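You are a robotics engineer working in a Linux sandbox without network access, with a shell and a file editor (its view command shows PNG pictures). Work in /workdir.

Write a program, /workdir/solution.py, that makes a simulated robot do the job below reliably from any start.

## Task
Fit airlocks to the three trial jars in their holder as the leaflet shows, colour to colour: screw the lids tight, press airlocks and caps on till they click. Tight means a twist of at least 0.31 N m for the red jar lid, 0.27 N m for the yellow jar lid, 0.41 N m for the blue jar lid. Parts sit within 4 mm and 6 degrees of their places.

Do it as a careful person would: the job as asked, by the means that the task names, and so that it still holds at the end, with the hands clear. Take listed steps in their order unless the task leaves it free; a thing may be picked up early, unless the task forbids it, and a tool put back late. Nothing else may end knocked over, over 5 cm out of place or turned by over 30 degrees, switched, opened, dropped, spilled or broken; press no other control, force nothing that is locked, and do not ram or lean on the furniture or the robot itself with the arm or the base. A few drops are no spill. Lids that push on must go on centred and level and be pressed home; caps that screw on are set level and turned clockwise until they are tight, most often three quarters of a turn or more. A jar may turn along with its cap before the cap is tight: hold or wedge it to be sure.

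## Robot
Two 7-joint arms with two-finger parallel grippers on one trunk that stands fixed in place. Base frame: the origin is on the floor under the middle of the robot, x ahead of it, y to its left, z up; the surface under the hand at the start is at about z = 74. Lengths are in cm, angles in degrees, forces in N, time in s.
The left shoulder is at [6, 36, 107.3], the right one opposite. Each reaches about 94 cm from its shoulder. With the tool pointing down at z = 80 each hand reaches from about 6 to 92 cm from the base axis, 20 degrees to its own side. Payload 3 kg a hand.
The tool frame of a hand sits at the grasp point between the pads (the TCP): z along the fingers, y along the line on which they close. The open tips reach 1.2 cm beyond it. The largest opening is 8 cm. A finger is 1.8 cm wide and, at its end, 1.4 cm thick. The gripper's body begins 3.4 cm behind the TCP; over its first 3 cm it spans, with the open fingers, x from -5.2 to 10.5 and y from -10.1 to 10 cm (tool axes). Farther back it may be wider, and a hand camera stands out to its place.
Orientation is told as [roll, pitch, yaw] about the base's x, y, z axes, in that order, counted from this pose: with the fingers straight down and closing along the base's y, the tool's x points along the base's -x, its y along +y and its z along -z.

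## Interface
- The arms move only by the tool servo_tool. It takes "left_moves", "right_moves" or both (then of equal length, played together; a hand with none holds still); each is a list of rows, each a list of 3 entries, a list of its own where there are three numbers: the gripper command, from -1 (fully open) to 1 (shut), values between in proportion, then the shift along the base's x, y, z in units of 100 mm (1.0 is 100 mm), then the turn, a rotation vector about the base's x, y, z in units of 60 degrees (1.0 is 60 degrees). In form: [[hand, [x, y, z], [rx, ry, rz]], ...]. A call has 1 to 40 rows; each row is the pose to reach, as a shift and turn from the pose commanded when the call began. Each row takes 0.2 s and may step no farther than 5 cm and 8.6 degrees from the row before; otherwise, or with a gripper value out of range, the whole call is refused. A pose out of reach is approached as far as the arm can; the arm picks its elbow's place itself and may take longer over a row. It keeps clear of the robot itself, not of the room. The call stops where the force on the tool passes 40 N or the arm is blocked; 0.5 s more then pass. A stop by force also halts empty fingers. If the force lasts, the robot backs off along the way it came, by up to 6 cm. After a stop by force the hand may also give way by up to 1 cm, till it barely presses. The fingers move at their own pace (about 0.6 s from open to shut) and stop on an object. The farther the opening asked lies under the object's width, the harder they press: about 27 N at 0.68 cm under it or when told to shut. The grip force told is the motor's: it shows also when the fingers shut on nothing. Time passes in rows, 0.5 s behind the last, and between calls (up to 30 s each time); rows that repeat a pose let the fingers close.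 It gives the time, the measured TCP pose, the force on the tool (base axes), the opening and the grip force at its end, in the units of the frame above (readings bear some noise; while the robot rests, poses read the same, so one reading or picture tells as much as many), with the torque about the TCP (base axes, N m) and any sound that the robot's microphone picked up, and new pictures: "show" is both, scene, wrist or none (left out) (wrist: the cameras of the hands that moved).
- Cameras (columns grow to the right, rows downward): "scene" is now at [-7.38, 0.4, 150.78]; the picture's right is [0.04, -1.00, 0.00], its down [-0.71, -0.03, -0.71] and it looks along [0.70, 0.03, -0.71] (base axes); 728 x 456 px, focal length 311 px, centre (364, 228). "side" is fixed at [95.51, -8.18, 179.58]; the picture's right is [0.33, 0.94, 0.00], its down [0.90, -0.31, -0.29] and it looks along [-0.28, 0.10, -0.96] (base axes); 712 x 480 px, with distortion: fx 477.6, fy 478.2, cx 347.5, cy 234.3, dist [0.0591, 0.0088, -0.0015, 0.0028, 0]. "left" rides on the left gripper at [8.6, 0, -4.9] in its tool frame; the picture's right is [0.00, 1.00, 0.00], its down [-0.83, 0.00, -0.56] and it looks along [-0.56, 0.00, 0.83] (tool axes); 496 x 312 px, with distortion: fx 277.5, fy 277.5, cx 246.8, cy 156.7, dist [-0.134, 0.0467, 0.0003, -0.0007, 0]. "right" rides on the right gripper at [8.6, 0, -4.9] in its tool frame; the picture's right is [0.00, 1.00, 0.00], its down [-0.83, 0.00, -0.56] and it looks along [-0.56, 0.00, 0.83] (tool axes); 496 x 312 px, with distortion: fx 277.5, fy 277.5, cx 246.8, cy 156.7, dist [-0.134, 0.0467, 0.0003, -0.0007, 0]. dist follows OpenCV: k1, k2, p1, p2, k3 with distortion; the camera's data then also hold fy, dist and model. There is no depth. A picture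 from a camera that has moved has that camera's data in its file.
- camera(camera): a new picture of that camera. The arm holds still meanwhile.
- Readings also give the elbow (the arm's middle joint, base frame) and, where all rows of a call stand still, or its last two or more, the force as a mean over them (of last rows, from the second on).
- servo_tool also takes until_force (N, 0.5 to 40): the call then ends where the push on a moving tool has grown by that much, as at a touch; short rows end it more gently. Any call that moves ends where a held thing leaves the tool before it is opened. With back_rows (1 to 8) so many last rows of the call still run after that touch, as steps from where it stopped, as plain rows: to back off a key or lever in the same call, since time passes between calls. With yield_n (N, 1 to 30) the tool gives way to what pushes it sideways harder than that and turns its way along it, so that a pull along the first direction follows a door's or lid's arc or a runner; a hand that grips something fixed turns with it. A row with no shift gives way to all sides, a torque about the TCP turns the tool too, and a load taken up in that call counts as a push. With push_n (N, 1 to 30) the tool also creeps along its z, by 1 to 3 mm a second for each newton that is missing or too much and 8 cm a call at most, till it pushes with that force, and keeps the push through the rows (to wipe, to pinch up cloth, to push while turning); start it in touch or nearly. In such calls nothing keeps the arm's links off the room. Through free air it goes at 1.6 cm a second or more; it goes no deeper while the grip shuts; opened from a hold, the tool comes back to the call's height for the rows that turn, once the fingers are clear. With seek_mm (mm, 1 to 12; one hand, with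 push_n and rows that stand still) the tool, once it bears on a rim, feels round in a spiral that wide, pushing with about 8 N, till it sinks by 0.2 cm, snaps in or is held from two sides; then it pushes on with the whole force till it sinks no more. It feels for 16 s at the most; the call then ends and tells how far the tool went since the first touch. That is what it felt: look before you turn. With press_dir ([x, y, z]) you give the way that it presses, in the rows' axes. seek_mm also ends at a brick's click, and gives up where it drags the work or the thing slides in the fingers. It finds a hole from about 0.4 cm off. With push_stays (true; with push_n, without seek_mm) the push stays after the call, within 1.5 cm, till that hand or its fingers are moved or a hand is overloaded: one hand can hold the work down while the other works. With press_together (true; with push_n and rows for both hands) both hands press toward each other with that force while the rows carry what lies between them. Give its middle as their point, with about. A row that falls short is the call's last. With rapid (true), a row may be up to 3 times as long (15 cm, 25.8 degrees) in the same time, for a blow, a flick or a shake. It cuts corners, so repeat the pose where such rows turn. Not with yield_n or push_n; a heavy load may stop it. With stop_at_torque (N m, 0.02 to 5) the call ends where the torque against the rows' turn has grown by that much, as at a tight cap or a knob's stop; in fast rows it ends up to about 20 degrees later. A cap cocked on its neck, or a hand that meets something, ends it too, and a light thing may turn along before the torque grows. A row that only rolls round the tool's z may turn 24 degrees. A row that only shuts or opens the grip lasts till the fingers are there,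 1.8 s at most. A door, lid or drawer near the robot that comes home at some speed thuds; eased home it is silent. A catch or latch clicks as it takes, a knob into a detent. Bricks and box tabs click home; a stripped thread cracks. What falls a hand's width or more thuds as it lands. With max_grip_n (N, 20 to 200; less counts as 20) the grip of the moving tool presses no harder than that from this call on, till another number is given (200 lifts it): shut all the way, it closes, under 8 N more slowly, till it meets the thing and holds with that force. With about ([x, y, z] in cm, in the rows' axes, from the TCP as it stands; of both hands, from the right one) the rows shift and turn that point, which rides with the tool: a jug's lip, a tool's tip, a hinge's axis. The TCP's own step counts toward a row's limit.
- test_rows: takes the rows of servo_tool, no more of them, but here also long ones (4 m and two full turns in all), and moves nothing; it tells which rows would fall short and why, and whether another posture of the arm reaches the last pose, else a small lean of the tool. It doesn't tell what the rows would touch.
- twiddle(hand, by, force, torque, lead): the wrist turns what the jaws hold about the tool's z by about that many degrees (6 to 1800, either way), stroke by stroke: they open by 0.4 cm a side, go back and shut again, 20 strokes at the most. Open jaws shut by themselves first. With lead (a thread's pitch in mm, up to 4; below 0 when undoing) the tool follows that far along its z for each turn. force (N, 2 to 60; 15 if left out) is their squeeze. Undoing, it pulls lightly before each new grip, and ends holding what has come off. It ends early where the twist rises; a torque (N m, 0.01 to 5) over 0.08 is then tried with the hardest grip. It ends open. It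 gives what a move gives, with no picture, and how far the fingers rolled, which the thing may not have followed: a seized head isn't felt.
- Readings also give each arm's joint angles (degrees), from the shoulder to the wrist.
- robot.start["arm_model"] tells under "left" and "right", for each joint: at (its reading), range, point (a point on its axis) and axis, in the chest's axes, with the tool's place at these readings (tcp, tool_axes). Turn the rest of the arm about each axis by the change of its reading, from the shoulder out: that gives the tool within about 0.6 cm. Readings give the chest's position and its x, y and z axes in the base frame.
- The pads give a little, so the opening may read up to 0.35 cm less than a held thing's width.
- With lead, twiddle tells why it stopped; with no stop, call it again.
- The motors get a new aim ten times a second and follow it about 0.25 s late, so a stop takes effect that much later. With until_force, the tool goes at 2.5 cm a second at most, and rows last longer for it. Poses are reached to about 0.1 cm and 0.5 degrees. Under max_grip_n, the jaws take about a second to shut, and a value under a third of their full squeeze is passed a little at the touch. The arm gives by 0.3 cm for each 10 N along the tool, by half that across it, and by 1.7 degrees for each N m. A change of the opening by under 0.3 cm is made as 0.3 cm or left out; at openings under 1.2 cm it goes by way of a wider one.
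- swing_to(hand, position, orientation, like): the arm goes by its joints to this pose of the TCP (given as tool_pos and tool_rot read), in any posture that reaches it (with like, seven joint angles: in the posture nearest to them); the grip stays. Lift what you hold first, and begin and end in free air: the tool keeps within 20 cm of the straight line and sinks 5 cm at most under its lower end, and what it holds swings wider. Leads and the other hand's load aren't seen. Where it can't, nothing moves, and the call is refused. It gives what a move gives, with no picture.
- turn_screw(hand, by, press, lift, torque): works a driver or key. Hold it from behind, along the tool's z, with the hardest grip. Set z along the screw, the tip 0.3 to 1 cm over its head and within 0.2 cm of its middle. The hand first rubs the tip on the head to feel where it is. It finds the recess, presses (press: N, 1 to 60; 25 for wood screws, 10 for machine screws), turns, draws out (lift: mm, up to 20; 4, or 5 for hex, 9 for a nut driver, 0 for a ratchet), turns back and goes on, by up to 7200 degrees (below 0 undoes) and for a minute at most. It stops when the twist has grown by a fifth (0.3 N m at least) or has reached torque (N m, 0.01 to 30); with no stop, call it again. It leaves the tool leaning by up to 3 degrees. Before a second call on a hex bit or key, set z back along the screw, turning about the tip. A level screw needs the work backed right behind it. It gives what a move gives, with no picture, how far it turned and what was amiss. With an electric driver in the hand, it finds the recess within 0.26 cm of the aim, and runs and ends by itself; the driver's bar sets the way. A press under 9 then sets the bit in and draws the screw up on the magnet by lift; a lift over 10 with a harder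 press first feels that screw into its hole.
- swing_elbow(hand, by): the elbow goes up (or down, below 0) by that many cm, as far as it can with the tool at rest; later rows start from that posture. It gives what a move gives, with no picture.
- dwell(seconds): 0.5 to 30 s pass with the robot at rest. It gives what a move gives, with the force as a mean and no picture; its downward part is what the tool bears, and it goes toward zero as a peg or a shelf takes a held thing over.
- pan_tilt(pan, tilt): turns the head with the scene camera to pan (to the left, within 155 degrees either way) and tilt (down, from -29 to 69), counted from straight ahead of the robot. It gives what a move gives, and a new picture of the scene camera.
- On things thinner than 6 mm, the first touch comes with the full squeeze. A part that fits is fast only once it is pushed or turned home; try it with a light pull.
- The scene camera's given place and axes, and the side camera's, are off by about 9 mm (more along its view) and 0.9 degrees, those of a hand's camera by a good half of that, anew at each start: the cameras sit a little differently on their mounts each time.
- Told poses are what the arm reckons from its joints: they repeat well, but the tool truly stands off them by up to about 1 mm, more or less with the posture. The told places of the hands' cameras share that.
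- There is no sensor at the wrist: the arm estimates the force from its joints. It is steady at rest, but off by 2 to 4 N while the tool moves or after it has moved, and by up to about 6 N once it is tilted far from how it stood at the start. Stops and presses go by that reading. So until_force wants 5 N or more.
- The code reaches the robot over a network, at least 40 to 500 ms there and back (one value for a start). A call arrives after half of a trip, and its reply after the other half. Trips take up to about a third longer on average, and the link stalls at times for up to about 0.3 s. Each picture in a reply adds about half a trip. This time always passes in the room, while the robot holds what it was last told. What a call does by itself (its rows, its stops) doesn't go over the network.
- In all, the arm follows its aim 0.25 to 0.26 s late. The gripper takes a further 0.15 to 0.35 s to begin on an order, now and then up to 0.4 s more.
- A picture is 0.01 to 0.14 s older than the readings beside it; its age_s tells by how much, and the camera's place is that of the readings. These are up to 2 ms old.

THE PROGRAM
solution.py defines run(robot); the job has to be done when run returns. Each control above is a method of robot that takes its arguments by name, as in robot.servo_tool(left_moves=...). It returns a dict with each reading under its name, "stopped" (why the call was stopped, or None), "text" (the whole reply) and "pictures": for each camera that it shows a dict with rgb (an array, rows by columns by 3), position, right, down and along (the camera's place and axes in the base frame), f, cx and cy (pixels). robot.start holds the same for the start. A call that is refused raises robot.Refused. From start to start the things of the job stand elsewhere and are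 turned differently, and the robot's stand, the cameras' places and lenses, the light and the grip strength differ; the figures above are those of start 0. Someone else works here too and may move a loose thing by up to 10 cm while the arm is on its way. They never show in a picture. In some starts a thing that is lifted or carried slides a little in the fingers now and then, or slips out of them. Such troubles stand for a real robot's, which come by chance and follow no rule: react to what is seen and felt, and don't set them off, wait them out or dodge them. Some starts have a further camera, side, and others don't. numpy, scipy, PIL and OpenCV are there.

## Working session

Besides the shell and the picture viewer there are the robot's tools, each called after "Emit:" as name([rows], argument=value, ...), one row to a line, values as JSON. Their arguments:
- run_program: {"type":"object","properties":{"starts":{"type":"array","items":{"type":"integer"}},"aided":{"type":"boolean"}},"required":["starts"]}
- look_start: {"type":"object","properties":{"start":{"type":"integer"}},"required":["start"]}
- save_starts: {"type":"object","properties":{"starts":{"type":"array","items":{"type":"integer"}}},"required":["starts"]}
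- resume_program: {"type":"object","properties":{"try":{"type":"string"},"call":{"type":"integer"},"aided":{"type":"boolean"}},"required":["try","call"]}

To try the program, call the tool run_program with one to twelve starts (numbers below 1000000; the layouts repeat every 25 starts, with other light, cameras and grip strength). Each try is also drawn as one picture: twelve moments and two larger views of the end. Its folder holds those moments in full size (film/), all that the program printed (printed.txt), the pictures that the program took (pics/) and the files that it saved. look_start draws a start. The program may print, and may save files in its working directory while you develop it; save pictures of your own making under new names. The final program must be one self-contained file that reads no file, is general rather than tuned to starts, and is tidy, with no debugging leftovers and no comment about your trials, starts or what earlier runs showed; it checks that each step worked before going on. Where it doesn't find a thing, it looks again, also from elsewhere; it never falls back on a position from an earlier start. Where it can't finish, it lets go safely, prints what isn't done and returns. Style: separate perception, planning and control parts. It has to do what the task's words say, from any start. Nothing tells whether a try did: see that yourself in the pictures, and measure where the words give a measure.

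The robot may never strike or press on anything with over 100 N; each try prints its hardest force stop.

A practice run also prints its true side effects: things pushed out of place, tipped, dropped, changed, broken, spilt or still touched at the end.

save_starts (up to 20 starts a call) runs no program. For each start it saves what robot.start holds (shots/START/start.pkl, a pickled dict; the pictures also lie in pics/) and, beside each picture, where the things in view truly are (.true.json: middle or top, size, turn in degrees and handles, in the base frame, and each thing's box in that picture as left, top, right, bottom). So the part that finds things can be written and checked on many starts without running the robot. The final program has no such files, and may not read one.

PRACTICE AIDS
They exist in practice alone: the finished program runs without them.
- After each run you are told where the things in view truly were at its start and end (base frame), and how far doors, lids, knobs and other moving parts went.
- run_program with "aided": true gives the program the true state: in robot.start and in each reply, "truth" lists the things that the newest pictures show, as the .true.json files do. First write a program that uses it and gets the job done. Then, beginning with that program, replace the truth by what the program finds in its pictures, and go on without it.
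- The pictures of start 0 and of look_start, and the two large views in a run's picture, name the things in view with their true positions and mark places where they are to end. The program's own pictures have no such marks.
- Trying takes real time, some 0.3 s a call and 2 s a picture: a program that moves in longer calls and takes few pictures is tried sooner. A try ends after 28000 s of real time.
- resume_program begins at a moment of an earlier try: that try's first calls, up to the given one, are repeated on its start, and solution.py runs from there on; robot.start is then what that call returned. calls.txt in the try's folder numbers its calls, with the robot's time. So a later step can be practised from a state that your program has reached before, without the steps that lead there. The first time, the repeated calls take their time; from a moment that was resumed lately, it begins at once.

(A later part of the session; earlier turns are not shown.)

```bash
cd /workdir; cat src/4_see.py
```

```text
# ======================================================================== perception: finding things

LEVEL = dict(shift=(5, 5, 0.002), tilt=(0.01, 0.01, 20))
SEATED = dict(shift=(0.2, 0.2, 0.02), tilt=0.4)
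LIKELY, SURE = 0.33, 0.58  # ratings
HOLLOW = 0.22  # the hollowness from which a float's end is its open one
LYING = turn(UP, np.arange(0, 360, 10)) @ turn(Y, 90)
SEED_HEIGHTS = {CAP: (0.8, 1.8), LID: (1.2, 2.2), JAR: (2.8, 3.8), AIRLOCK: (1.6, 2.6, 3.4), FLOAT: (1.0, 1.8, 2.6)}


def upright_rots(low, high, step):
    return turn(UP, np.arange(low, high + 1e-6, step))


def best_pose(shape, rots, centres, views, gap):
    scores = contrast(shape, rots, centres, views, gap)
    k, m = np.unravel_index(scores.argmax(), scores.shape)
    return Thing(shape, centres[k], rots[m], scores[k, m])


def find_fixture(views, tone, size, height, area, rots, window):
    """A box that stands on the table with its middle at a height, somewhere in an area."""
    def near(seed, rots, steps):
        thing = best_pose(block(tone, size, min(max(size) / 12, 2.0)), rots, seed + grid(steps, steps, [0]), views, 1.0)
        thing.shape = block(tone, size)
        fit([(thing, views, belief(**LEVEL))], (3, 2, 1, 0.5, 0.3))
        thing.rating = rate(thing, views)
        return thing

    points = np.c_[area, np.full(len(area), height)]
    seeds = peaks(points, vote(views, tone, points, window)[0], 0.25, 7, 6)
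    found = sorted((near(seed, rots, np.arange(-5, 5.1)) for seed in seeds), key=lambda thing: -thing.rating)
    found += [near(thing.centre, thing.rot[None], np.arange(-10, 10.1, 0.7)) for thing in found[:2]]
    return max(found, key=lambda thing: thing.rating, default=None)


def measure_cast(camera, views, holder):
    """Sets a camera's colour cast from the grey mat round the holder."""
    points = holder.world(grid(np.arange(-6, 16), np.arange(-29, 30), [-HOLDER_SIZE[2] / 2]))
    points = points[np.any(np.abs(holder.local(points)) > HOLDER_SIZE / 2 + 4, 1)]
    samples = []
    for view in views:
        columns, rows = np.int32(view.project(points[view.shows(points)])).T
        samples.append(np.stack(view.chroma()[:2], -1)[rows, columns])
        vars(view).pop("tones", None)
    camera.cast = np.clip(camera.cast + np.median(np.concatenate(samples), 0), -0.25, 0.25)


def calibrate(holder, views):
    """Finds the holder's exact pose and how the hands' cameras sit, from the holder and the fingers."""
    cameras = list({id(view.camera): view.camera for view in views}.values())
    for camera in cameras:
        camera.offset = np.zeros(6)
        measure_cast(camera, [view for view in views if view.camera is camera], holder)
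    fit([(holder, views, belief(**LEVEL))], (4, 2))
    close = [view.from_tool() for view in views]
    for view in close:
        view.clear = np.full_like(view.rgb[..., 0], 255)
    shape = holder_shape()
    holder.shape = shape[shape.point[:, 2] > HOLDER_SIZE[2] / 2 - 0.01]
    pads = Thing(pad_shape(views[0].opening), np.zeros(3), np.eye(3))
    fit([(holder, views, belief(**LEVEL))], (1.5, 1, 0.6, 0.4), cameras)
    fit([(holder, views, belief(**LEVEL)), (pads, close, belief(1e-4, 1e-3))], (0.35, 0.25, 0.2), cameras)
    for view in views:
        vars(view).pop("clear", None)
    holder.rating = rate(holder, views)


def find_mat(views, holder):
    """The dark mat that the holder stands on."""
    steps, play, shape = np.arange(-60, 60, 0.5), (MAT_SIZE - HOLDER_SIZE) / 2, block("mat", MAT_SIZE)
    dark = vote(views, "mat", holder.world(grid(steps, steps, [-HOLDER_SIZE[2] / 2])))[0]
    dark = np.uint8(255 * dark).reshape(len(steps), -1).T
    rim = shape[shape.point[:, 2] > 0.4 * MAT_SIZE[2]]
    poses = grid(np.arange(-play[0], play[0]), np.arange(-play[1], play[1]), np.arange(-16, 17, 2))
    inside, outside = (placed(rim.point + side * rim.outward, poses * [1, 1, 0], turn(UP, poses[:, 2]))[..., :2]
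                       for side in (-1, 1))
    scores = (View.sample(dark, 2 * (inside - steps[0])) - View.sample(dark, 2 * (outside - steps[0]))).mean(1)
    mats = [Thing(shape, np.r_[holder.world(pose)[:2], TABLE + MAT_SIZE[2] / 2], holder.rot @ turn(UP, pose[2]))
            for pose in peaks(poses, scores, -1, 2.5, 5)]
    return best_fit([(mat, belief(**LEVEL), 0) for mat in mats], views)


@dataclass
class Bench:
    """What is known of the workplace."""
    holder: Thing
    mat: Thing
    rack: Thing
    leaflet: Thing
    loose: list = field(default_factory=list)
    ghosts: list = field(default_factory=list)  # parts that a closer look didn't bear out
    stacks: dict = field(default_factory=lambda: {colour: [] for colour in COLOURS})

    @property
    def parts(self):
        return sum(self.stacks.values(), self.loose)

    @property
    def blocks(self):
        return (self.holder, HOLDER_SIZE), (self.rack, RACK_SIZE)

    def seat(self, kind, colour):
        """A part as it will stand once it is fitted to the stack of a colour."""
        hole, stack = self.holder.world(HOLES[colour]), self.stacks[colour]
        middle = stack[0].centre if stack else hole
        return Part.at(kind, "white" if kind is FLOAT else colour, np.r_[middle[:2], hole[2] + SEATS[kind]], UP)

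    def floors(self, point, doubt=0.0):
        """The heights of what a thing near a point may lie on."""
        mat, holder = (np.min(size[:2] / 2 - np.abs(thing.local(point)[:2]))
                       for thing, size in ((self.mat, MAT_SIZE), (self.holder, HOLDER_SIZE)))
        levels = TABLE + np.cumsum([0, MAT_SIZE[2], HOLDER_SIZE[2]])
        return levels[[mat < doubt, mat >= -doubt and holder < doubt, holder >= -doubt]]

    def settled(self, part):
        """A part as it comes to rest, if it is let go about level and just over its floor."""
        axis = unit(part.axis * (UP if abs(part.axis[2]) > 0.7 else 1 - UP))
        centre = np.r_[part.centre[:2], self.floors(part.centre)[0] + part.kind.reach_down(axis[2])]
        if angle_between(axis, part.axis) > 12 or abs(centre[2] - part.centre[2]) > 0.8:
            return part
        return replace(part, centre=centre, rot=shortest_turn(part.axis, axis) @ part.rot)

    def mistrust(self, part):
        """How much a pose is rated down for lying where its like has been seen wrongly."""
        return 0.1 * sum(ghost.kind is part.kind and ghost.distance(part.centre) < 0.5 for ghost in self.ghosts)

    def free(self, points, parts):
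        """Which points lie in no fixture and none of the parts, and not behind the leaflet."""
        sheet = self.leaflet.local(points)
        free = (sheet[:, 0] < -0.6) | (np.abs(sheet[:, 1]) > LEAFLET_SIZE[1] / 2 + 0.3)
        free &= np.any(np.abs(self.holder.local(points)) > HOLDER_SIZE / 2 + 0.2, 1)
        for part in parts:
            free &= part.distance(points) > 0.6
        return free


def find_fixtures(views, holder):
    """The bench, or None if one of its fixtures isn't made out."""
    area = holder.centre + grid(np.arange(-25, 45), np.arange(-50, 50), [0])
    area = area[np.any(np.abs(holder.local(area)) > HOLDER_SIZE / 2 + 3, 1), :2]
    rack = find_fixture(views, "wood", RACK_SIZE, TABLE + 2.2, area, upright_rots(-90, 90, 10), 2.5)
    leaning = upright_rots(-45, 45, 5) @ turn(Y, LEAFLET_LEAN)
    leaflet = find_fixture(views, "white", LEAFLET_SIZE, TABLE + 13.05, area, leaning, 15)
    fixtures = find_mat(views, holder), rack, leaflet
    return Bench(holder, *fixtures) if all(thing and thing.rating > 0.3 for thing in fixtures) else None


def nearest_views(views, point, count=8):
    showing = [view for view in views if view.shows(point[None])[0]]
    return sorted(showing, key=lambda view: np.linalg.norm(view.position - point))[:count]


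def rests(kind, bench, point):
    """The ways to rest flat near a point: (rotations, height of the middle)."""
    ways = []
    for floor in bench.floors(point, 1.5):
        ways.append((np.eye(3)[None], floor + kind.half))
        if kind.half > kind.widest:
            ways.append((LYING, floor + kind.widest))
    if kind is AIRLOCK:
        ways[0] = np.eye(3)[None], TABLE + 5.3  # it stands only with its stem in the rack
    return [(rots, z) for rots, z in ways if kind is JAR or abs(z + kind.anchor * rots[0, 2, 2] - point[2]) < 2.2]


def guess_poses(kind, colour, seed, bench, views):
    """Likely poses of a part whose colour lies at the seed, each with the belief in it."""
    shape, guesses = kind.shape(colour, 0.7).moved(-kind.anchor * UP), []
    steps = np.linspace(-1, 1, 9) * (2.4 if kind is JAR else 1.2)
    for rots, z in rests(kind, bench, seed):
        centres = grid(seed[0] + steps, seed[1] + steps, [z + kind.anchor * rots[0, 2, 2]])
        guesses.append((best_pose(shape, rots, centres, views, 0.3), belief((1, 1, 0.01), (0.05, 0.05, 20))))
    axes = directions(240, -0.45) if kind is AIRLOCK else directions(80, 0)
    rots, centres = np.array([frame_along(axis) for axis in axes]), seed + grid(*[[-0.6, 0, 0.6]] * 3)
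    lowest = centres[:, 2:] - kind.anchor * axes[:, 2] - kind.reach_down(axes[:, 2])
    floors = bench.floors(seed, kind.half + 2)
    scores = contrast(shape, rots, centres, views, 0.3) - 0.15 * np.abs(lowest - np.clip(lowest, floors[0], floors[-1]))
    for axis in peaks(axes, scores.max(0), -1, 0.6, 3 if kind is AIRLOCK else 1):
        k = np.argmax(axes @ axis)
        guesses.append((Thing(shape, centres[scores[:, k].argmax()], rots[k]), belief(1, 15)))
    guesses = [(Part.at(kind, colour, pose.centre - kind.anchor * pose.rot[:, 2], pose.rot[:, 2]), firm)
               for pose, firm in guesses]
    return guesses + [(part.flipped(), firm) for part, firm in guesses if kind is JAR and part.axis[2] < 0.5]


def explain(kind, colour, seed, bench, views):
    """Poses that might explain the pictures at a seed. Those that float or sink are rated down."""
    views = nearest_views(views, seed)
    for guess, firm in guess_poses(kind, colour, seed, bench, views):
        part = best_fit([(guess, firm, 0)], views)
        lowest = part.centre[2] - kind.reach_down(part.axis[2])
        gap = min(abs(lowest - floor) for floor in bench.floors(part.centre, kind.half + 1))
        part.rating -= 0 if firm[2, 2] > 10 else 0.03 + min(0.15 * gap, 0.12)
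        part.rating -= bench.mistrust(part)
        yield part


def candidates(bench, views, kind, colour, count, area):
    """Poses for parts of one sort, from the patches of their colour that no known part accounts for."""
    points = np.concatenate([np.c_[area, np.full(len(area), TABLE + z)] for z in SEED_HEIGHTS[kind]])
    points[np.all(np.abs(bench.holder.local(points)[:, :2]) < HOLDER_SIZE[:2] / 2, 1), 2] += HOLDER_SIZE[2]
    points = points[bench.free(points, bench.parts)]
    known = [part.hull(0.3) for part in bench.parts if part.colour == colour]
    known += [bench.holder.world(hole + DOT + circles([(0, 1.2)])) for hole in HOLES.values()]
    rest = [view.without(known) for view in views]
    inner, shown = vote(rest, colour, points, kind.patch)
    patch = (inner - vote(rest, colour, points, 2.2 * kind.patch)[0]) * (shown >= 2)
    found = []
    for seed in peaks(points, patch, 0.02, 2.5, 30 if kind is FLOAT else 8):
        sure = [part for part in found if part.rating > SURE]
        if len(peaks(np.array([part.centre for part in sure]), np.ones(len(sure)), 0, 2, count)) == count:
            break
        if bench.free(seed[None], sure)[0]:
            found += explain(kind, colour, seed, bench, rest)
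    return found


def find_parts(bench, views, wanted, area):
    """The parts of the wanted (kind, colour)s that lie in an area; they are added to the bench."""
    missing, found = list(wanted), []
    for kind in SEED_HEIGHTS:
        colours = [colour for sort, colour in wanted if sort is kind]
        pool = [part for colour in dict.fromkeys(colours)
                for part in candidates(bench, views, kind, colour, colours.count(colour), area)]
        for part in sorted(pool, key=lambda part: -part.rating):
            apart = all(other.distance(part.along(kind.half / 4)) > 0.3 for other in bench.parts)
            if (kind, part.colour) in missing and part.seen and apart and bench.free(part.centre[None], [])[0]:
                missing.remove((kind, part.colour))
                found.append(part)
                bench.loose.append(part)
    return found


def unconfused(bench, part, view):
    """A view without the things that may hide a loose part or be taken for it."""
    far = np.linalg.norm(part.centre - view.position)
    hulls = [other.hull() for other in bench.parts if other is not part
             and (other.kind is part.kind is FLOAT or np.linalg.norm(other.centre - view.position) < far - 2)]
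    for thing, size in bench.blocks:
        eye, middle = thing.local(np.array([view.position, part.centre]))
        if not np.any((eye * middle > 0) & (np.minimum(abs(eye), abs(middle)) > size / 2)):
            hulls.append(thing.world(corners(-size / 2, size / 2)))
    return view.without(hulls)


def see_resting(part, view):
    """A part on the bench, as a close view shows it. It may have rolled or been pushed a little."""
    level, steps = belief((0.5, 0.5, 0.01), (0.1, 0.1, 10)), np.arange(-4, 4.1, 0.4)
    moved = best_pose(part.kind.shape(part.colour, 0.7), upright_rots(-20, 20, 10) @ part.rot,
                      part.centre + grid(steps, steps, [0]), [view], 0.3)
    starts = [(part, 0), (replace(part, centre=moved.centre, rot=moved.rot), 0.05)]
    if part.kind in (JAR, AIRLOCK) and abs(part.axis[2]) < 0.7:
        starts.append((part.flipped(), 0.12))
    trials = [(start, level, handicap) for start, handicap in starts] + [(part, belief(0.5, 8), 0.15)]
    if part.kind is AIRLOCK and 0.08 < abs(part.axis[2]) < 0.95:  # it leans, and may have sunk
        hinge = unit(np.cross(UP, part.axis)) * np.sign(part.axis[2])
        trials += [(replace(start, centre=start.centre - 0.05 * degrees * UP, rot=turn(hinge, degrees) @ start.rot),
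                    belief(0.5, 8), 0.1) for start, _ in starts[:2] for degrees in (6, 14)]
    return best_fit(trials, [view])


def see_held(held, view):
    """A part between the fingers, in the tool's frame. Only a clear sight makes it count as slid or swung."""
    down = unit(-view.tool[1][2] * [1, 0, 1] + 1e-6)
    starts = [(0, slide, 1.5, 0.25) for slide in (0, 0.7, 1.4, 2.2, 3)]
    end_on = abs(held.axis @ unit(held.centre - LENS))
    if end_on < 0.85:  # beyond that a swing can't be told; it shows best on a long part seen from its side
        handicap = 0.17 if held.kind is AIRLOCK and end_on < 0.7 else 0.35
        starts += [(swing, slide, 8, handicap) for swing, slide in product((0, -14, 14, -32, 32, -52, 52), (0, 1))]
    trials = [(replace(held, centre=turn(Y, swing) @ held.centre + slide * down, rot=turn(Y, swing) @ held.rot),
               belief((0.4, 0.04, 0.4), (0.7, doubt, 0.7)), handicap) for swing, slide, doubt, handicap in starts]
    unmoved, views = (held, belief((0.05, 0.03, 0.05), 0.7), 0), [view.from_tool()]
    near = best_fit([unmoved], views)
    seen = near if near.rating > 0.75 else best_fit([unmoved] + trials, views)
    return seen if seen.rating > SURE else near if near.rating > LIKELY else held


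def see_fitted(part, views):
    """A part of a stack, where it should sit."""
    return best_fit([(part, belief(**SEATED), 0)], nearest_views(views, part.centre))


def follow_base(bench, colour, view):
    """Updates what the next part of a stack goes on. False if the view shows that it isn't there."""
    stack = bench.stacks[colour]
    base, firm = bench.holder, belief((0.1, 0.1, 0.002), (0.01, 0.01, 0.2))
    if stack:
        parts = [part for part in stack if part.kind in (LID, AIRLOCK)] or stack
        first, *rest = (part.shape.moved(part.centre - stack[0].centre) for part in parts)
        base, sight = Thing(sum(rest, first), stack[0].centre, np.eye(3)), unit(parts[0].centre - view.position)
        doubt, steep = 0.15 if rest else 0.3, np.clip(-1.5 * sight[2], 0.2, 1)  # a flat view tells little of distance
        firm = belief((steep * doubt, doubt, 0.02), 0.4, turn(UP, bearing(sight)))
    if view.shows(base.world(base.shape.point)).mean() < 0.2:
        return True
    seen = best_fit([(base, firm, 0)], [view])
    if seen.rating > LIKELY:
        for thing in stack or [base]:
            thing.centre = np.r_[seen.centre[:2], thing.centre[2]]
    return seen.rating > 0.2


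def hollowness(part, view, end):
    """How hollow one end (1 or -1) of a float looks, by its shading; None if the view doesn't show it well."""
    def light(points):
        return np.log(view.sample(view.smooth, view.project(points)).mean(1) + 0.02)

    middle, normal = part.along(end * FLOAT.half), end * part.axis
    sight = unit(view.position - middle)
    aside = unit(np.cross(normal, sight) + 1e-6)
    face = np.array([np.cross(aside, normal), aside])
    rim, inner = (circles([(0, radius)], 24)[:, :2] for radius in (0.95, 0.55))
    shown = view.shows(middle + rim @ face) & view.shows(middle + inner @ face)
    if normal @ sight < 0.4 or shown.sum() < 14:
        return None
    rim, inner = rim[shown], inner[shown]
    inside = light(middle + inner @ face)
    nearer, across = np.linalg.lstsq(np.c_[inner, np.ones(len(inner))], inside, rcond=None)[0][:2]
    return (np.mean(np.abs(light(middle + rim @ face) - inside)) + abs(across) - nearer) / 2


def closed_end_up(part, view):
    """A part with its axis toward its closed end, if it is a float, by all that has been seen of its ends."""
    for end in (1, -1) if part.kind is FLOAT else ():
        hollow = hollowness(part, view, end)
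        if hollow is not None:
            part = replace(part, upright=part.upright + end * np.clip(1 - hollow / HOLLOW, -1.5, 1))
    return part.flipped() if part.upright < -0.3 else part


def follow_holder(bench, guess, views):
    """Finds the holder anew near a guess and takes the stacks along."""
    old, holder = bench.holder, replace(bench.holder, centre=guess.centre, rot=guess.rot)
    fit([(holder, views, belief(**LEVEL))], (3, 1.5, 0.6, 0.3))
    if rate(holder, views) > LIKELY:
        bench.holder = holder
        for part in sum(bench.stacks.values(), []):
            part.centre = holder.world(old.local(part.centre))


def review_stack(bench, colour, views):
    """Strikes off a stack's lid or jar if it has gone, and looks whether its next part has been left on it."""
    stack = bench.stacks[colour]
    if len(nearest_views(views, bench.seat(LID, colour).centre)) < 3:
        return
    while stack and see_fitted(stack[:2][-1], views).rating < 0.3:
        del stack[len(stack[:2]) - 1:]
    for kind in list(SEATS)[len(stack):][:1]:
        seat, leans = bench.seat(kind, colour), ((0, 0), (0, 15), (120, 15), (240, 15))
        views, steps = nearest_views(views, seat.centre, 5), np.arange(-3, 3.1, 0.4)
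        perched = [replace(seat, centre=seat.along(share * TOUCH[kind]), rot=turn(UP, heading) @ turn(Y, lean))
                   for share in (0.4, 1) for heading, lean in leans]
        if kind is AIRLOCK:  # it may also have toppled and lie on the lid
            lying = best_pose(seat.shape, LYING, seat.along(-0.7) + grid(steps, steps, [0]), views, 0.3)
            perched.append(replace(seat, centre=lying.centre, rot=lying.rot))
        part = best_fit([(seat, belief(**SEATED), 0)] + [(start, belief(0.6, 10), 0.05) for start in perched], views)
        if part.rating - bench.mistrust(part) > kind.likely + 0.04 and bench.free(part.centre[None], bench.loose)[0]:
            home = kind in (JAR, FLOAT) and np.linalg.norm(part.centre - seat.centre) < 0.5
            (stack if home else bench.loose).append(seat if home else part)
```

```bash
cd /workdir; cat dev.py dl.py mock.py sub.py; cat t52.py
```

```text
# ---------------------------------------------------------------- DEV ONLY
import pickle, time, traceback, sys
np.set_printoptions(suppress=True, linewidth=220, precision=2)
class D:
    f=None; truth={}; floats=[]; recs=[]; n=0; t=0; t0=time.time(); c0=time.process_time(); job=None; views=[]; depth=0; mishaps=0
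WALL,MISHAPS=62,6
class Enough(BaseException): pass
def log(*a):
    if D.f is None: D.f=open('dev.txt','w')
    print(f'[{D.n} {D.t:.0f}s w{time.time()-D.t0:.0f}]',*a,file=D.f,flush=True)
_print=print
def print(*a,**k):
    if 'file' not in k: log('PRINT',*a); D.mishaps+=isinstance(a[0],Mishap)
    _print(*a,**k)
NAMES={'jar':'%s trial jar','lid':'%s jar lid','airlock':'%s airlock','cap':'%s airlock cap'}
def note_truth(o):
    T=o.get('truth')
    if not T: return
    fl=[t for t in T if 'float' in t['name']]
    D.floats=fl+[t for t in D.floats if all(np.linalg.norm(np.subtract(t['centre'],u['centre']))>1.5 for u in fl)][:max(0,6-len(fl))]
    for t in T: t['n']=D.n; D.truth[t['name']]=t
def tru(p):
    if p.kind is FLOAT: return min(D.floats,key=lambda t:np.linalg.norm(t['centre']-p.centre)+.001*(D.n-t['n']),default=None)
    return D.truth.get(NAMES[p.kind.name]%p.colour)
def desc(p):
    t=tru(p); s=f'{p} r{p.rating:.2f} at {p.centre} t{angle_between(p.axis,UP):.1f}'
    return s+(f' ERR{p.centre-t["centre"]} t{t["tilt"]}'+('' if t['n']==D.n else f' (old {t["n"]})') if t else '')
_call=Link.call
def call(self,control,**a):
    if time.time()-D.t0>WALL*60 or D.mishaps>MISHAPS: raise Enough
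    try: o=_call(self,control,**a)
    except Mishap as e: log('REFUSED',e,{k:np.round(v) for k,v in a.items() if k in('like','position')},a.get('hand'),self.reading.get(f"{a.get('hand')}_joint angles"),self.reading['left_tool_pos'],self.reading['right_tool_pos']); raise
    D.n+=1; D.t=o.get('time_s',D.t); note_truth(o)
    if o.get('heard'): log('heard',o['heard'])
    if o.get('stopped') and 'as was asked' not in o['stopped']: log('stopped',control,o['stopped'][:160])
    if control=='swing_to':
        e=np.abs(np.array(o[a['hand']+'_joint angles'])-a['like'])
        if e.max()>12: log('swing posture differs',np.round(a['like']),o[a['hand']+'_joint angles'])
    return o
Link.call=call
def pack(v):
    return dict(png=cv2.imencode('.png',v.rgb)[1],cam=(v.camera.offset.copy(),v.camera.cast.copy()),tool=v.tool,opening=v.opening,
                g={k:getattr(v,k) for k in('told_position','told_axes','focal','middle','dist')})
def pp(p): return (p.kind.name,p.colour,p.centre.copy(),p.rot.copy(),p.rating)
_look=Arm.look
def look(self):
    v=_look(self); v.idx=len(D.views); D.views.append(dict(pack(v),side=self.side,n=D.n,truth=self.link.reading.get('truth'))); return v
Arm.look=look
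def wrap(name,after,owner=None):
    g=globals(); f=getattr(owner,name) if owner else g[name]
    def w(*a,**k):
        c=time.process_time(); r=f(*a,**k)
        try: after(r,time.process_time()-c,*a,**k)
        except Exception: log('DEVERR',traceback.format_exc()[-300:])
        return r
    setattr(owner,name,w) if owner else g.__setitem__(name,w)
def rec(tag,prior,r,v): D.recs.append((tag,pp(prior),pp(r),v.idx))
wrap('see_resting',lambda r,c,p,v:(rec('rest',p,r,v),log(f' rest v{v.idx}',desc(r),'moved',r.centre-p.centre,f'{angle_between(r.axis,p.axis):.0f}')))
wrap('see_held',lambda r,c,p,v:(rec('held',p,r,v),log(f' held v{v.idx}',desc(r.in_world(*v.tool)),'moved',r.centre-p.centre,f'{angle_between(r.axis,p.axis):.1f} w{v.opening}')))
wrap('see_fitted',lambda r,c,p,V:(rec('fitted',p,r,V[0]),log(f' fitted v{V[0].idx}+{len(V)-1}',desc(r),'moved',r.centre-p.centre)) if V else 0)
def _ho(r,c,p,v,end):
    if r is not None:
        P=p.world(circles([(end*FLOAT.half,x) for x in(.2,.45,.7)],16)); g=np.log(v.sample(v.smooth,v.project(P[v.shows(P)])).mean(1)+.02)
        log(f' hollow v{v.idx} end{end} {r:.2f} std {g.std():.2f} d{np.linalg.norm(v.position-p.centre):.0f}')
wrap('hollowness',_ho)
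def _bf(r,c,trials,V):
    f=sys._getframe(2); n=f.f_code.co_name
    if n=='follow_base':
        st=f.f_locals['stack']; t=[t for t in(tru(p) for p in st[:3]) if t and t['n']==D.n] if st else [D.truth.get('jar holder')]
        log(f' base v{V[0].idx} {f.f_locals["colour"]}/{len(st)} r{r.rating:.2f}',r.centre[:2],'moved',(r.centre-trials[0][0].centre)[:2],*([f'ERR{(r.centre-t[-1]["centre"])[:2]}'] if t and t[-1] else []))
    if n=='review_stack': log(' review',desc(r))
wrap('best_fit',_bf)
wrap('find_parts',lambda r,c,B,V,W,area:log(f'find_parts {c:.0f}s v{V[0].idx}..{V[-1].idx} {len(r)}/{len(W)}',*['\n      '+desc(p) for p in r]))
wrap('calibrate',lambda r,c,h,V:log(f'calibrate {len(V)} views r{h.rating:.2f}',h.centre,D.truth.get('jar holder',{}).get('centre')))
wrap('find_fixtures',lambda r,c,V,h:log('fixtures',r and [(round(t.rating,2),h.local(t.centre)) for t in(r.mat,r.rack,r.leaflet)]))
def _plan(r,c,job,kind,colours):
    save_state()
    if r:
        p,s,col=r; log(f'PLAN {c:.1f}s {p} -> {col} {s.side} cost {s.cost:.2f} open {s.opening:.1f} w{s.grasp.width:.1f} off {s.grasp.offset} slant {angle_between(s.grasp.rot[:,2],-UP):.0f} lean {angle_between(s.rot[:,2],-UP):.0f}')
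    else: log(f'PLAN {c:.1f}s none')
wrap('plan',_plan,Job)
wrap('plan_way',lambda r,c,*a:log(f' way {c:.1f}s free {r[1]:.1f} n{0 if r[0] is None else len(r[0])-1}') if r[1]<2.5 or c>.7 or len(r[0])>2 else 0)
wrap('feel',lambda r,c,arm,pos,force,*a:log(f'  feel {force} short {r:.2f}',arm.position,'F',arm.read('wrist_force'),arm.held and desc(arm.load)),Arm)
wrap('shut',lambda r,c,arm,w:log(f'  shut {arm.width:.2f}/{w:.2f} F{arm.read("grip_force")}'),Arm)
wrap('roll',lambda r,c,arm,d,**k:log(f'  roll {d}',arm.position,'q7',arm.read('joint angles')[6],arm.read('moment'),*[(n,t['centre'][2],t['yaw']) for n,t in D.truth.items() if t['n']==D.n and ('jar' in n) and np.linalg.norm((t['centre']-arm.position)[:2])<2]) if k else 0,Arm)
def _mv(r,c,arm,*a,**k):
    if np.linalg.norm(arm.position-a[0])>.4: log('  MOVE off',arm.position-a[0],sys._getframe(2).f_code.co_name,arm.read('wrist_force'))
    if sys._getframe(2).f_code.co_name=='twist_tight':
        R=arm.link.reading; log('  tw',R['left_moment'][2],R['right_moment'][2],R['left_wrist_force'],*[t['yaw'] for n,t in sorted(D.truth.items()) if t['n']==D.n and 'jar' in n and 'holder' not in n and np.linalg.norm((t['centre']-arm.position)[:2])<2])
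wrap('move',_mv,Arm)
def state():
    J=D.job; B=J.bench
    return dict(n=D.n,fix=[(t.centre,t.rot) for t in(B.holder,B.mat,B.rack,B.leaflet)],loose=[pp(p) for p in B.loose],stacks={c:[pp(p) for p in s] for c,s in B.stacks.items()},
                tight=[p.colour for p in J.tight],cams={s:(a.camera.offset,a.camera.cast) for s,a in J.cell.arms.items()},reading={k:v for k,v in J.cell.link.reading.items() if k not in('pictures','text','truth')},
                commands={s:a.command for s,a in J.cell.arms.items()})
D.states=[]
def save_state(): D.states.append(state())
_tighten=tighten
def tighten(cell,colour): save_state(); log('TIGHTEN',colour); _tighten(cell,colour)
KINDS={k.name:k for k in SEATS}
def unp(t): k=KINDS[t[0]]; return Part(k.shape(t[1]),t[2].copy(),t[3].copy(),t[4],k,t[1])
def bench_of(S):
    hs=holder_shape(); shapes=[hs[hs.point[:,2]>HOLDER_SIZE[2]/2-.01],None,None,None]
    return Bench(*[Thing(s,*f) for s,f in zip(shapes,S['fix'])],[unp(t) for t in S['loose']],[],{c:[unp(t) for t in s] for c,s in S['stacks'].items()})
RESUME=None
def run(robot):
    note_truth(robot.start)
    if RESUME:
        S=pickle.loads(RESUME); robot.start.update({**S['reading'],**robot.start}) ; D.n=S['n']
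    job=D.job=Job(robot)
    if RESUME:
        job.cell.bench=B=bench_of(S); job.tight={B.stacks[c][1] for c in S['tight']}; job.surveys=1; sv=job.survey
        for s,a in job.cell.arms.items(): a.camera.offset,a.camera.cast=S['cams'][s]; a.command=S['commands'][s]
        job.survey=lambda:setattr(job,'survey',sv)
    try: job.work()
    except Enough: print('DEV CAP',[job.step_of(c) for c in COLOURS])
    except Exception: print(traceback.format_exc()[-1500:])
    finally:
        try:
            with suppress(Enough): job.finish()
        finally:
            pickle.dump(dict(views=D.views,recs=D.recs,states=D.states),open('log.pkl','wb')); log("END cpu",round(time.process_time()-D.c0),"MB",__import__("resource").getrusage(0).ru_maxrss//1024)
import glob,pickle,sys,os
src=''.join(open(f).read() for f in sorted(glob.glob('/workdir/'+os.environ.get('SRC','src')+'/*.py')))
open('/tmp/all_'+os.environ.get('SRC','src')+'.py','w').write(src); exec(compile(src,'/tmp/all_'+os.environ.get('SRC','src')+'.py','exec'))
np.set_printoptions(suppress=True,linewidth=200,precision=2)
from mont import mont
KINDS={k.name:k for k in SEATS}
NAMES={'jar':'%s trial jar','lid':'%s jar lid','airlock':'%s airlock','cap':'%s airlock cap'}
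def unp(t): k=KINDS[t[0]]; return Part(k.shape(t[1]),t[2].copy(),t[3].copy(),t[4],k,t[1])
def bench_of(S):
    hs=holder_shape(); shapes=[hs[hs.point[:,2]>HOLDER_SIZE[2]/2-.01],None,None,None]
    return Bench(*[Thing(s,*f) for s,f in zip(shapes,S['fix'])],[unp(t) for t in S['loose']],[],{c:[unp(t) for t in s] for c,s in S['stacks'].items()})
class Log:
    def __init__(s,run): s.__dict__.update(pickle.load(open(f'/workdir/runs/{run}/log.pkl','rb')))
    def view(s,i,cam=None):
        d=s.views[i]; v=View.__new__(View); v.rgb=cv2.imdecode(d['png'],1); v.camera=cam or Camera(*map(np.copy,d['cam'])); v.tool=d['tool']; v.opening=d['opening']; v.__dict__.update(d['g'])
        v.smooth=cv2.GaussianBlur(v.rgb,(0,0),0.7); v.side=d['side']; v.truth=d['truth']; v.idx=i; v.n=d['n']; return v
def tru(v,p):
    T=[t for t in v.truth or [] if (t['name']=='white float' if p.kind is FLOAT else t['name']==NAMES[p.kind.name]%p.colour)]
    return min(T,key=lambda t:np.linalg.norm(t['centre']-p.centre),default=None)
def overlay(v,things,S=1,col=(0,255,0),r=4):
    im=cv2.resize(v.rgb[:,:,::-1],None,fx=S,fy=S,interpolation=cv2.INTER_CUBIC)
    for t in things:
        _,P,N,_=t.shape.outline(t.centre,t.rot[None],v.position)
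        for p in v.project(P[v.shows(P)]): cv2.circle(im,tuple(np.int32(((p+.5)*S-.5)*8)),r,col,-1,cv2.LINE_AA,3)
    return im
def resid(t,V,key,reach=.3,acc=None):
    acc={} if acc is None else acc
    for v in V:
        e=match_edges(t,v,reach)
        if e is None: continue
        for p,n,o,w in zip(t.local(e.point),e.normal@t.rot,e.offset,e.weight):
            if w>.5: acc.setdefault(key(p,n),[]).append(o)
    return acc
def show(acc): return ' '.join(f'{k}:{np.median(a):.3f}~{np.std(a):.2f}({len(a)})' for k,a in sorted(acc.items()) if len(a)>5)
def out(ims,cols,labels=None,name='v/a.png'):
    if os.path.exists(name): os.remove(name)
    mont(ims,cols,name,1.0,labels)
"""kinematic dry run of the job on the true layouts: python3 mock.py sign i..."""
import sys,time,glob,pickle
src=''.join(open(f).read() for f in sorted(glob.glob('/workdir/'+__import__('os').environ.get('SRC','src')+'/*.py')))
open('/tmp/all.py','w').write(src); exec(compile(src,'/tmp/all.py','exec'))
np.set_printoptions(suppress=True,linewidth=200,precision=1)
from tr import truth
AX=pickle.load(open('axes.pkl','rb')); AX[7,'yellow airlock']=turn(UP,282)@X
def scene(i,sign):
    T=truth(i); h=[t['centre'] for t in T if t['name']=='jar holder']
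    if not h:
        c=[t['centre'] for t in T if t['name']=='straining cloth']; h=[np.array(c[0])+[-3,51.1,0]]
    h=np.array([h[0][0],h[0][1],76.8]); I=np.eye(3)
    B=Bench(Thing(None,h,I),Thing(None,h+[5,0,-2.3],I),Thing(None,h+[14,-25,-.6],I),Thing(None,h+[min(AX[i,'leaflet'][0],30),AX[i,'leaflet'][1],10.25],turn(Y,29.5)))
    for t in T:
        n=t['name']; k=FLOAT if 'float' in n else JAR if 'trial' in n else LID if 'lid' in n else CAP if 'cap' in n else AIRLOCK if n.endswith('airlock') else None
        if not k: continue
        c=np.array(t['centre']); tl=t['tilt']
        if tl==0: ax=UP
        elif (i,n) in AX: ax=AX[i,n]
        elif 80<=tl<=100: ax=turn(UP,t['yaw']+90*sign)@turn(Y,90 if tl==90 else tl)@UP
        else:
            A=[turn(UP,a)@turn(Y,tl)@UP for a in range(0,360,10)]; R=Room(B,[])
            ax=max(A,key=lambda a:R.gap(Part.at(k,'red',c,a).hull()[None],1)[0])
        B.loose.append(Part.at(k,n.split()[0],c,ax))
    return B
class Robot:
    class Refused(Exception): pass
    def __init__(s,i):
        s.start=pickle.load(open(f'shots/{i}/start.pkl','rb')); s.K={k:Kinematics(s.start,k) for k in SIDES}; s.r={k:v for k,v in s.start.items() if k!='pictures'}; s.n=0; s.notes=[]
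        s.q={k:np.radians(s.start[k+'_joint angles']) for k in SIDES}
    def out(s,k):
        p,R=s.K[k].forward(s.q[k])[:2]; s.n+=1
        with warnings.catch_warnings(action='ignore'): s.r.update({k+'_tool_pos':p[0],k+'_tool_rot':Rot.from_matrix(R[0]@TOOL_DOWN).as_euler('xyz',degrees=True),k+'_joint angles':np.degrees(s.q[k]),'stopped':None})
        return dict(s.r)
    def swing_to(s,hand,position,orientation,like): s.q[hand]=np.radians(like); return s.out(hand)
    def servo_tool(s,left_moves=None,right_moves=None,**o):
        k='left' if left_moves else 'right'; rows=left_moves or right_moves; K=s.K[k]; p,R=K.forward(s.q[k])[:2]
        assert len(rows)<=40; last=np.zeros((2,3))
        for g,d,r in rows:
            now=np.array([d,r]); a,b=np.linalg.norm(now-last,axis=1); assert a<=.5 and b<=(24 if a<1e-9 else 8.6)/60 and -1<=g<=1,(a,b); last=now
        for g,d,r in rows[len(rows)%3::3]+rows[-1:]:
            q,ok=K.track(s.q[k][None],p+np.array(d)*10,Rot.from_rotvec(np.array(r)*60,degrees=True).as_matrix()@R,5,False); s.q[k]=q[0]
        if not ok[0]: s.notes.append(f'short {k} {np.degrees(q[0]).round()} {sys._getframe(4).f_code.co_name}')
        if g<1: s.r[k+'_grip_width']=(1-g)*4
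        return s.out(k)
class V:
    def without(s,*a): return s
    def from_tool(s): return s
    def shows(s,p): return np.ones(3)
Arm.look=lambda s:V()
def _shut(s,w): s.command=1.; s.width=s.link.robot.r[s.side+'_grip_width']=s.link.reading[s.side+'_grip_width']=w
Arm.shut=_shut
see_resting=see_held=see_fitted=lambda p,*a:replace(p,rating=1,upright=1); unconfused=lambda b,p,v:v; closed_end_up=lambda p,v:p
follow_base=lambda *a:True
Link.clicked=property(lambda s:True,lambda s,v:0)
def screw_down(arm,seat): arm.roll(STROKE)
def twist_tight(upper,lower,lid,ahead):
    for a in(20,0,-25): upper.move(lid.centre+.5*UP,turn(UP,a)@ahead@tool_axes(180,18))
def main():
  sign=int(sys.argv[1])
  for i in map(int,sys.argv[2:]):
    R=Robot(i); J=Job(R); B=scene(i,sign); out=[]; t0=time.time(); tp=[0]
    def survey():
        if not J.cell.bench:
            n=len(J.cell.overview(B.holder,0)); J.cell.bench=B
            for p in B.loose:
                if p.kind is FLOAT and abs(p.axis[2])<.8: look_closer(J.cell,p)
            if n<18: out.append(f'views {n}')
    J.survey=survey; pl=J.plan
    def plan(k,c):
        t=time.time(); r=pl(k,c); tp[0]+=time.time()-t
        if r and (r[2] is None or r[1].cost>2.5):
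            d=B.holder.local(r[0].centre); out.append(f'{"" if r[2] else "STAGE "}{r[0].kind.name}({d[0]:.0f},{d[1]:.0f}) {r[1].cost:.1f}'+(f' w{r[1].grasp.width}' if r[1].grasp.width!=2*r[0].kind.widest else '')+(' skew' if r[1].grasp.spread else ''))
        if not r: J.mishaps.update({(x,J.step_of(x)):9 for x in c})
        return r
    J.plan=plan; globals()['print']=lambda *a:out.append(' '.join(map(str,a))) if 'done'!=a[-1] else 0
    J.work(); J.finish(); del globals()['print']
    print(i,sign,f'{time.time()-t0:.0f}s plan {tp[0]:.0f}s calls {R.n}',' | '.join(out+R.notes)[:700],flush=True)
if __name__=='__main__': main()
def sub(f,a,b):
    f='/workdir/src/'+f if not f.startswith('/') else f
    s=open(f).read(); assert s.count(a)==1,(f,a[:60],s.count(a)); open(f,'w').write(s.replace(a,b))
from dl import *
C=[]
for a,b,c,d,cam,t in pickle.load(open('jar_endon.pkl','rb')):
    v=View.__new__(View); vars(v).update(d); v.camera=Camera(*cam); C.append((a,b,c,v,t))
acc={}
for a,i,pr,v,t in C:
    p=unp(pr); w=v.from_tool(); p=see_held(p,v)
    if p.rating>.75 and t is not None:
        row=[]
        for r in np.arange(1.9,2.45,.04):
            th=Thing(crease(5.4,r,.2),p.centre,p.rot); e=match_edges(th,w,.03); row.append(np.median(e.offset[e.weight>.5])+r if e and (e.weight>.5).sum()>4 else np.nan)
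        print(a,np.array(row))
for rims in ((),((5.4,2.3),(5.4,2.08)),((5.4,2.08),)):
    K=replace(JAR,rims=rims); print(rims); o=[]
    for a,i,pr,v,t in C:
        p=replace(unp(pr),shape=K.shape(pr[1])); s=see_held(p,v); e=None if t is None else s.in_world(*v.tool).centre-t
        o.append(f'{a}/{i} r{s.rating:.2f} m{np.linalg.norm(s.centre-p.centre):.2f}'+('' if e is None else f' e{np.hypot(*e[:2]):.2f},{e[2]:.2f}'))
    print(' | '.join(o))
```

```bash
cd /workdir; ls runs | tail -12; grep -n -B8 -A8 "stopped swing_to" runs/028_start241/dev.txt | cut -c1-230 | head -50; grep -n -B8 -A6 "stopped swing_to" runs/028_start250/dev.txt | cut -c1-260 | head -50
```

```text
027_start233
027_start234
028_start235
028_start237
028_start238
028_start239
028_start240
028_start241
028_start242
028_start243
028_start244
028_start250
102-[203 368s w783]   tw 0.18 -0.83 [1.5, 2.4, -0.5]
103-[204 369s w787]   tw 0.33 -0.84 [-1.3, 2.8, -0.1]
104-[205 371s w794]   tw 0.4 -0.84 [-2.0, 3.8, -1.3]
105-[206 372s w798]   tw 0.54 -0.85 [-1.3, 1.7, 0.0]
106-[207 373s w802]   tw 1.06 -1.32 [-2.5, 2.9, -0.9]
107-[212 380s w820]  base v39 red/2 r0.87 [59.74  5.55] moved [0.06 0.14]
108-[212 380s w820] TIGHTEN yellow
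109-[217 391s w835]  base v40 yellow/2 r0.79 [59.8  -4.11] moved [0.04 0.03]
110:[218 394s w839] stopped swing_to stopped (right hand): the force on the tool passed its limit at 45 N (the readings are from after the stop) (hand on the other arm); the commanded pose is now t
111-[218 394s w839] swing posture differs [  71.   29.  -13.  130. -117.   74.  -16.] [53.5, 9.0, -8.8, 137.4, -103.4, 60.9, -10.3]
112-[218 394s w839] PRINT the left arm's swing fell short: stopped (right hand): the force on the tool passed its limit at 45 N (the readings are from after the stop) (hand on the other arm); the commanded pose is now the measured
113-[260 463s w954]  fitted v41+17 red lid r0.93 at [59.65  5.64 86.58] t0.0 moved [-0.08  0.06 -0.02]
114-[260 463s w955]  review red airlock r0.29 at [57.32  4.21 89.38] t87.6
115-[260 463s w955]  fitted v41+17 yellow lid r0.92 at [59.77 -4.1  86.6 ] t0.0 moved [-0.02 -0.02 -0.  ]
116-[260 463s w956]  review yellow airlock r0.30 at [58.14 -4.25 88.76] t93.2
117-[260 463s w956]  fitted v41+17 blue lid r0.91 at [ 59.65 -13.34  86.59] t0.1 moved [-0.04 -0.03 -0.02]
118-[260 463s w956]  review blue airlock r0.29 at [ 58.34 -13.04  87.95] t96.2
193-[385 790s w1420] REFUSED swing_to was refused: it found no way there; nothing moved {'position': array([ 75.,   8., 100.]), 'like': array([ 24.,  42.,   9.,  76.,  12.,  37., -39.])} right [-6.5, 56.1, 22.2, 57.7, -23.7, 30.0, -173.8] [35.97, 55.94, 107.98
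194-[390 807s w1447]   feel 6 short 0.52 [47.94 25.15 77.3 ] F [ 1.3 -0.3 -1. ] yellow airlock r0.73 at [48.87 25.06 75.67] t89.8
195-[392 809s w1453] PLAN 1.1s yellow airlock -> yellow left cost 1.01 open 4.9 w3.3 off [0.  0.  2.4] slant 80 lean 10
196-[393 811s w1455]  way 0.1s free 3.0 n2
197-[399 823s w1469]  rest v68 yellow airlock r0.80 at [48.65 25.34 75.65] t90.0 moved [-0.22  0.28  0.  ] 0
198-[401 826s w1472]   feel 10 short 0.05 [46.2  25.32 75.65] F [ 1.8 -1.1  0. ] None
199-[402 828s w1474]   shut 3.12/3.30 F35.9
200-[404 832s w1484] REFUSED swing_to was refused: it found no way there; nothing moved {'position': array([ 65.,   6., 106.]), 'like': array([  96.,   24.,  -69.,  121., -128.,   29., -199.])} left [-111.1, 43.6, 134.2, 143.7, -38.4, 65.7, -134.4] [46.21, 25.
201:[406 838s w1496] stopped swing_to stopped (left hand): the force on the tool passed its limit at 55 N (the readings are from after the stop); the commanded pose is now the measured one
202-[406 838s w1496] swing posture differs [  96.   24.  -69.  121. -128.   29. -199.] [-3.1, 31.7, 28.7, 132.3, -80.5, 44.4, -173.9]
203-[406 838s w1496] PRINT the left arm's swing fell short: stopped (left hand): the force on the tool passed its limit at 55 N (the readings are from after the stop); the commanded pose is now the measured one
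204-[408 840s w1501]  held v69 yellow airlock r0.73 at [51.33 16.21 77.92] t57.8 moved [0. 0. 0.] 0.0 w3.15
205-[412 850s w1523]   feel 6 short 0.82 [69.43 33.03 76.98] F [ 0.3 -0.1  0.4] yellow airlock r0.73 at [71.88 33.05 76.97] t90.1
206-[437 896s w1584]  way 0.0s free 3.0 n2
207-[456 929s w1632]  fitted v70+17 red lid r0.61 at [64.7  15.47 86.6 ] t0.0 moved [-0.25  0.07  0.  ]
```

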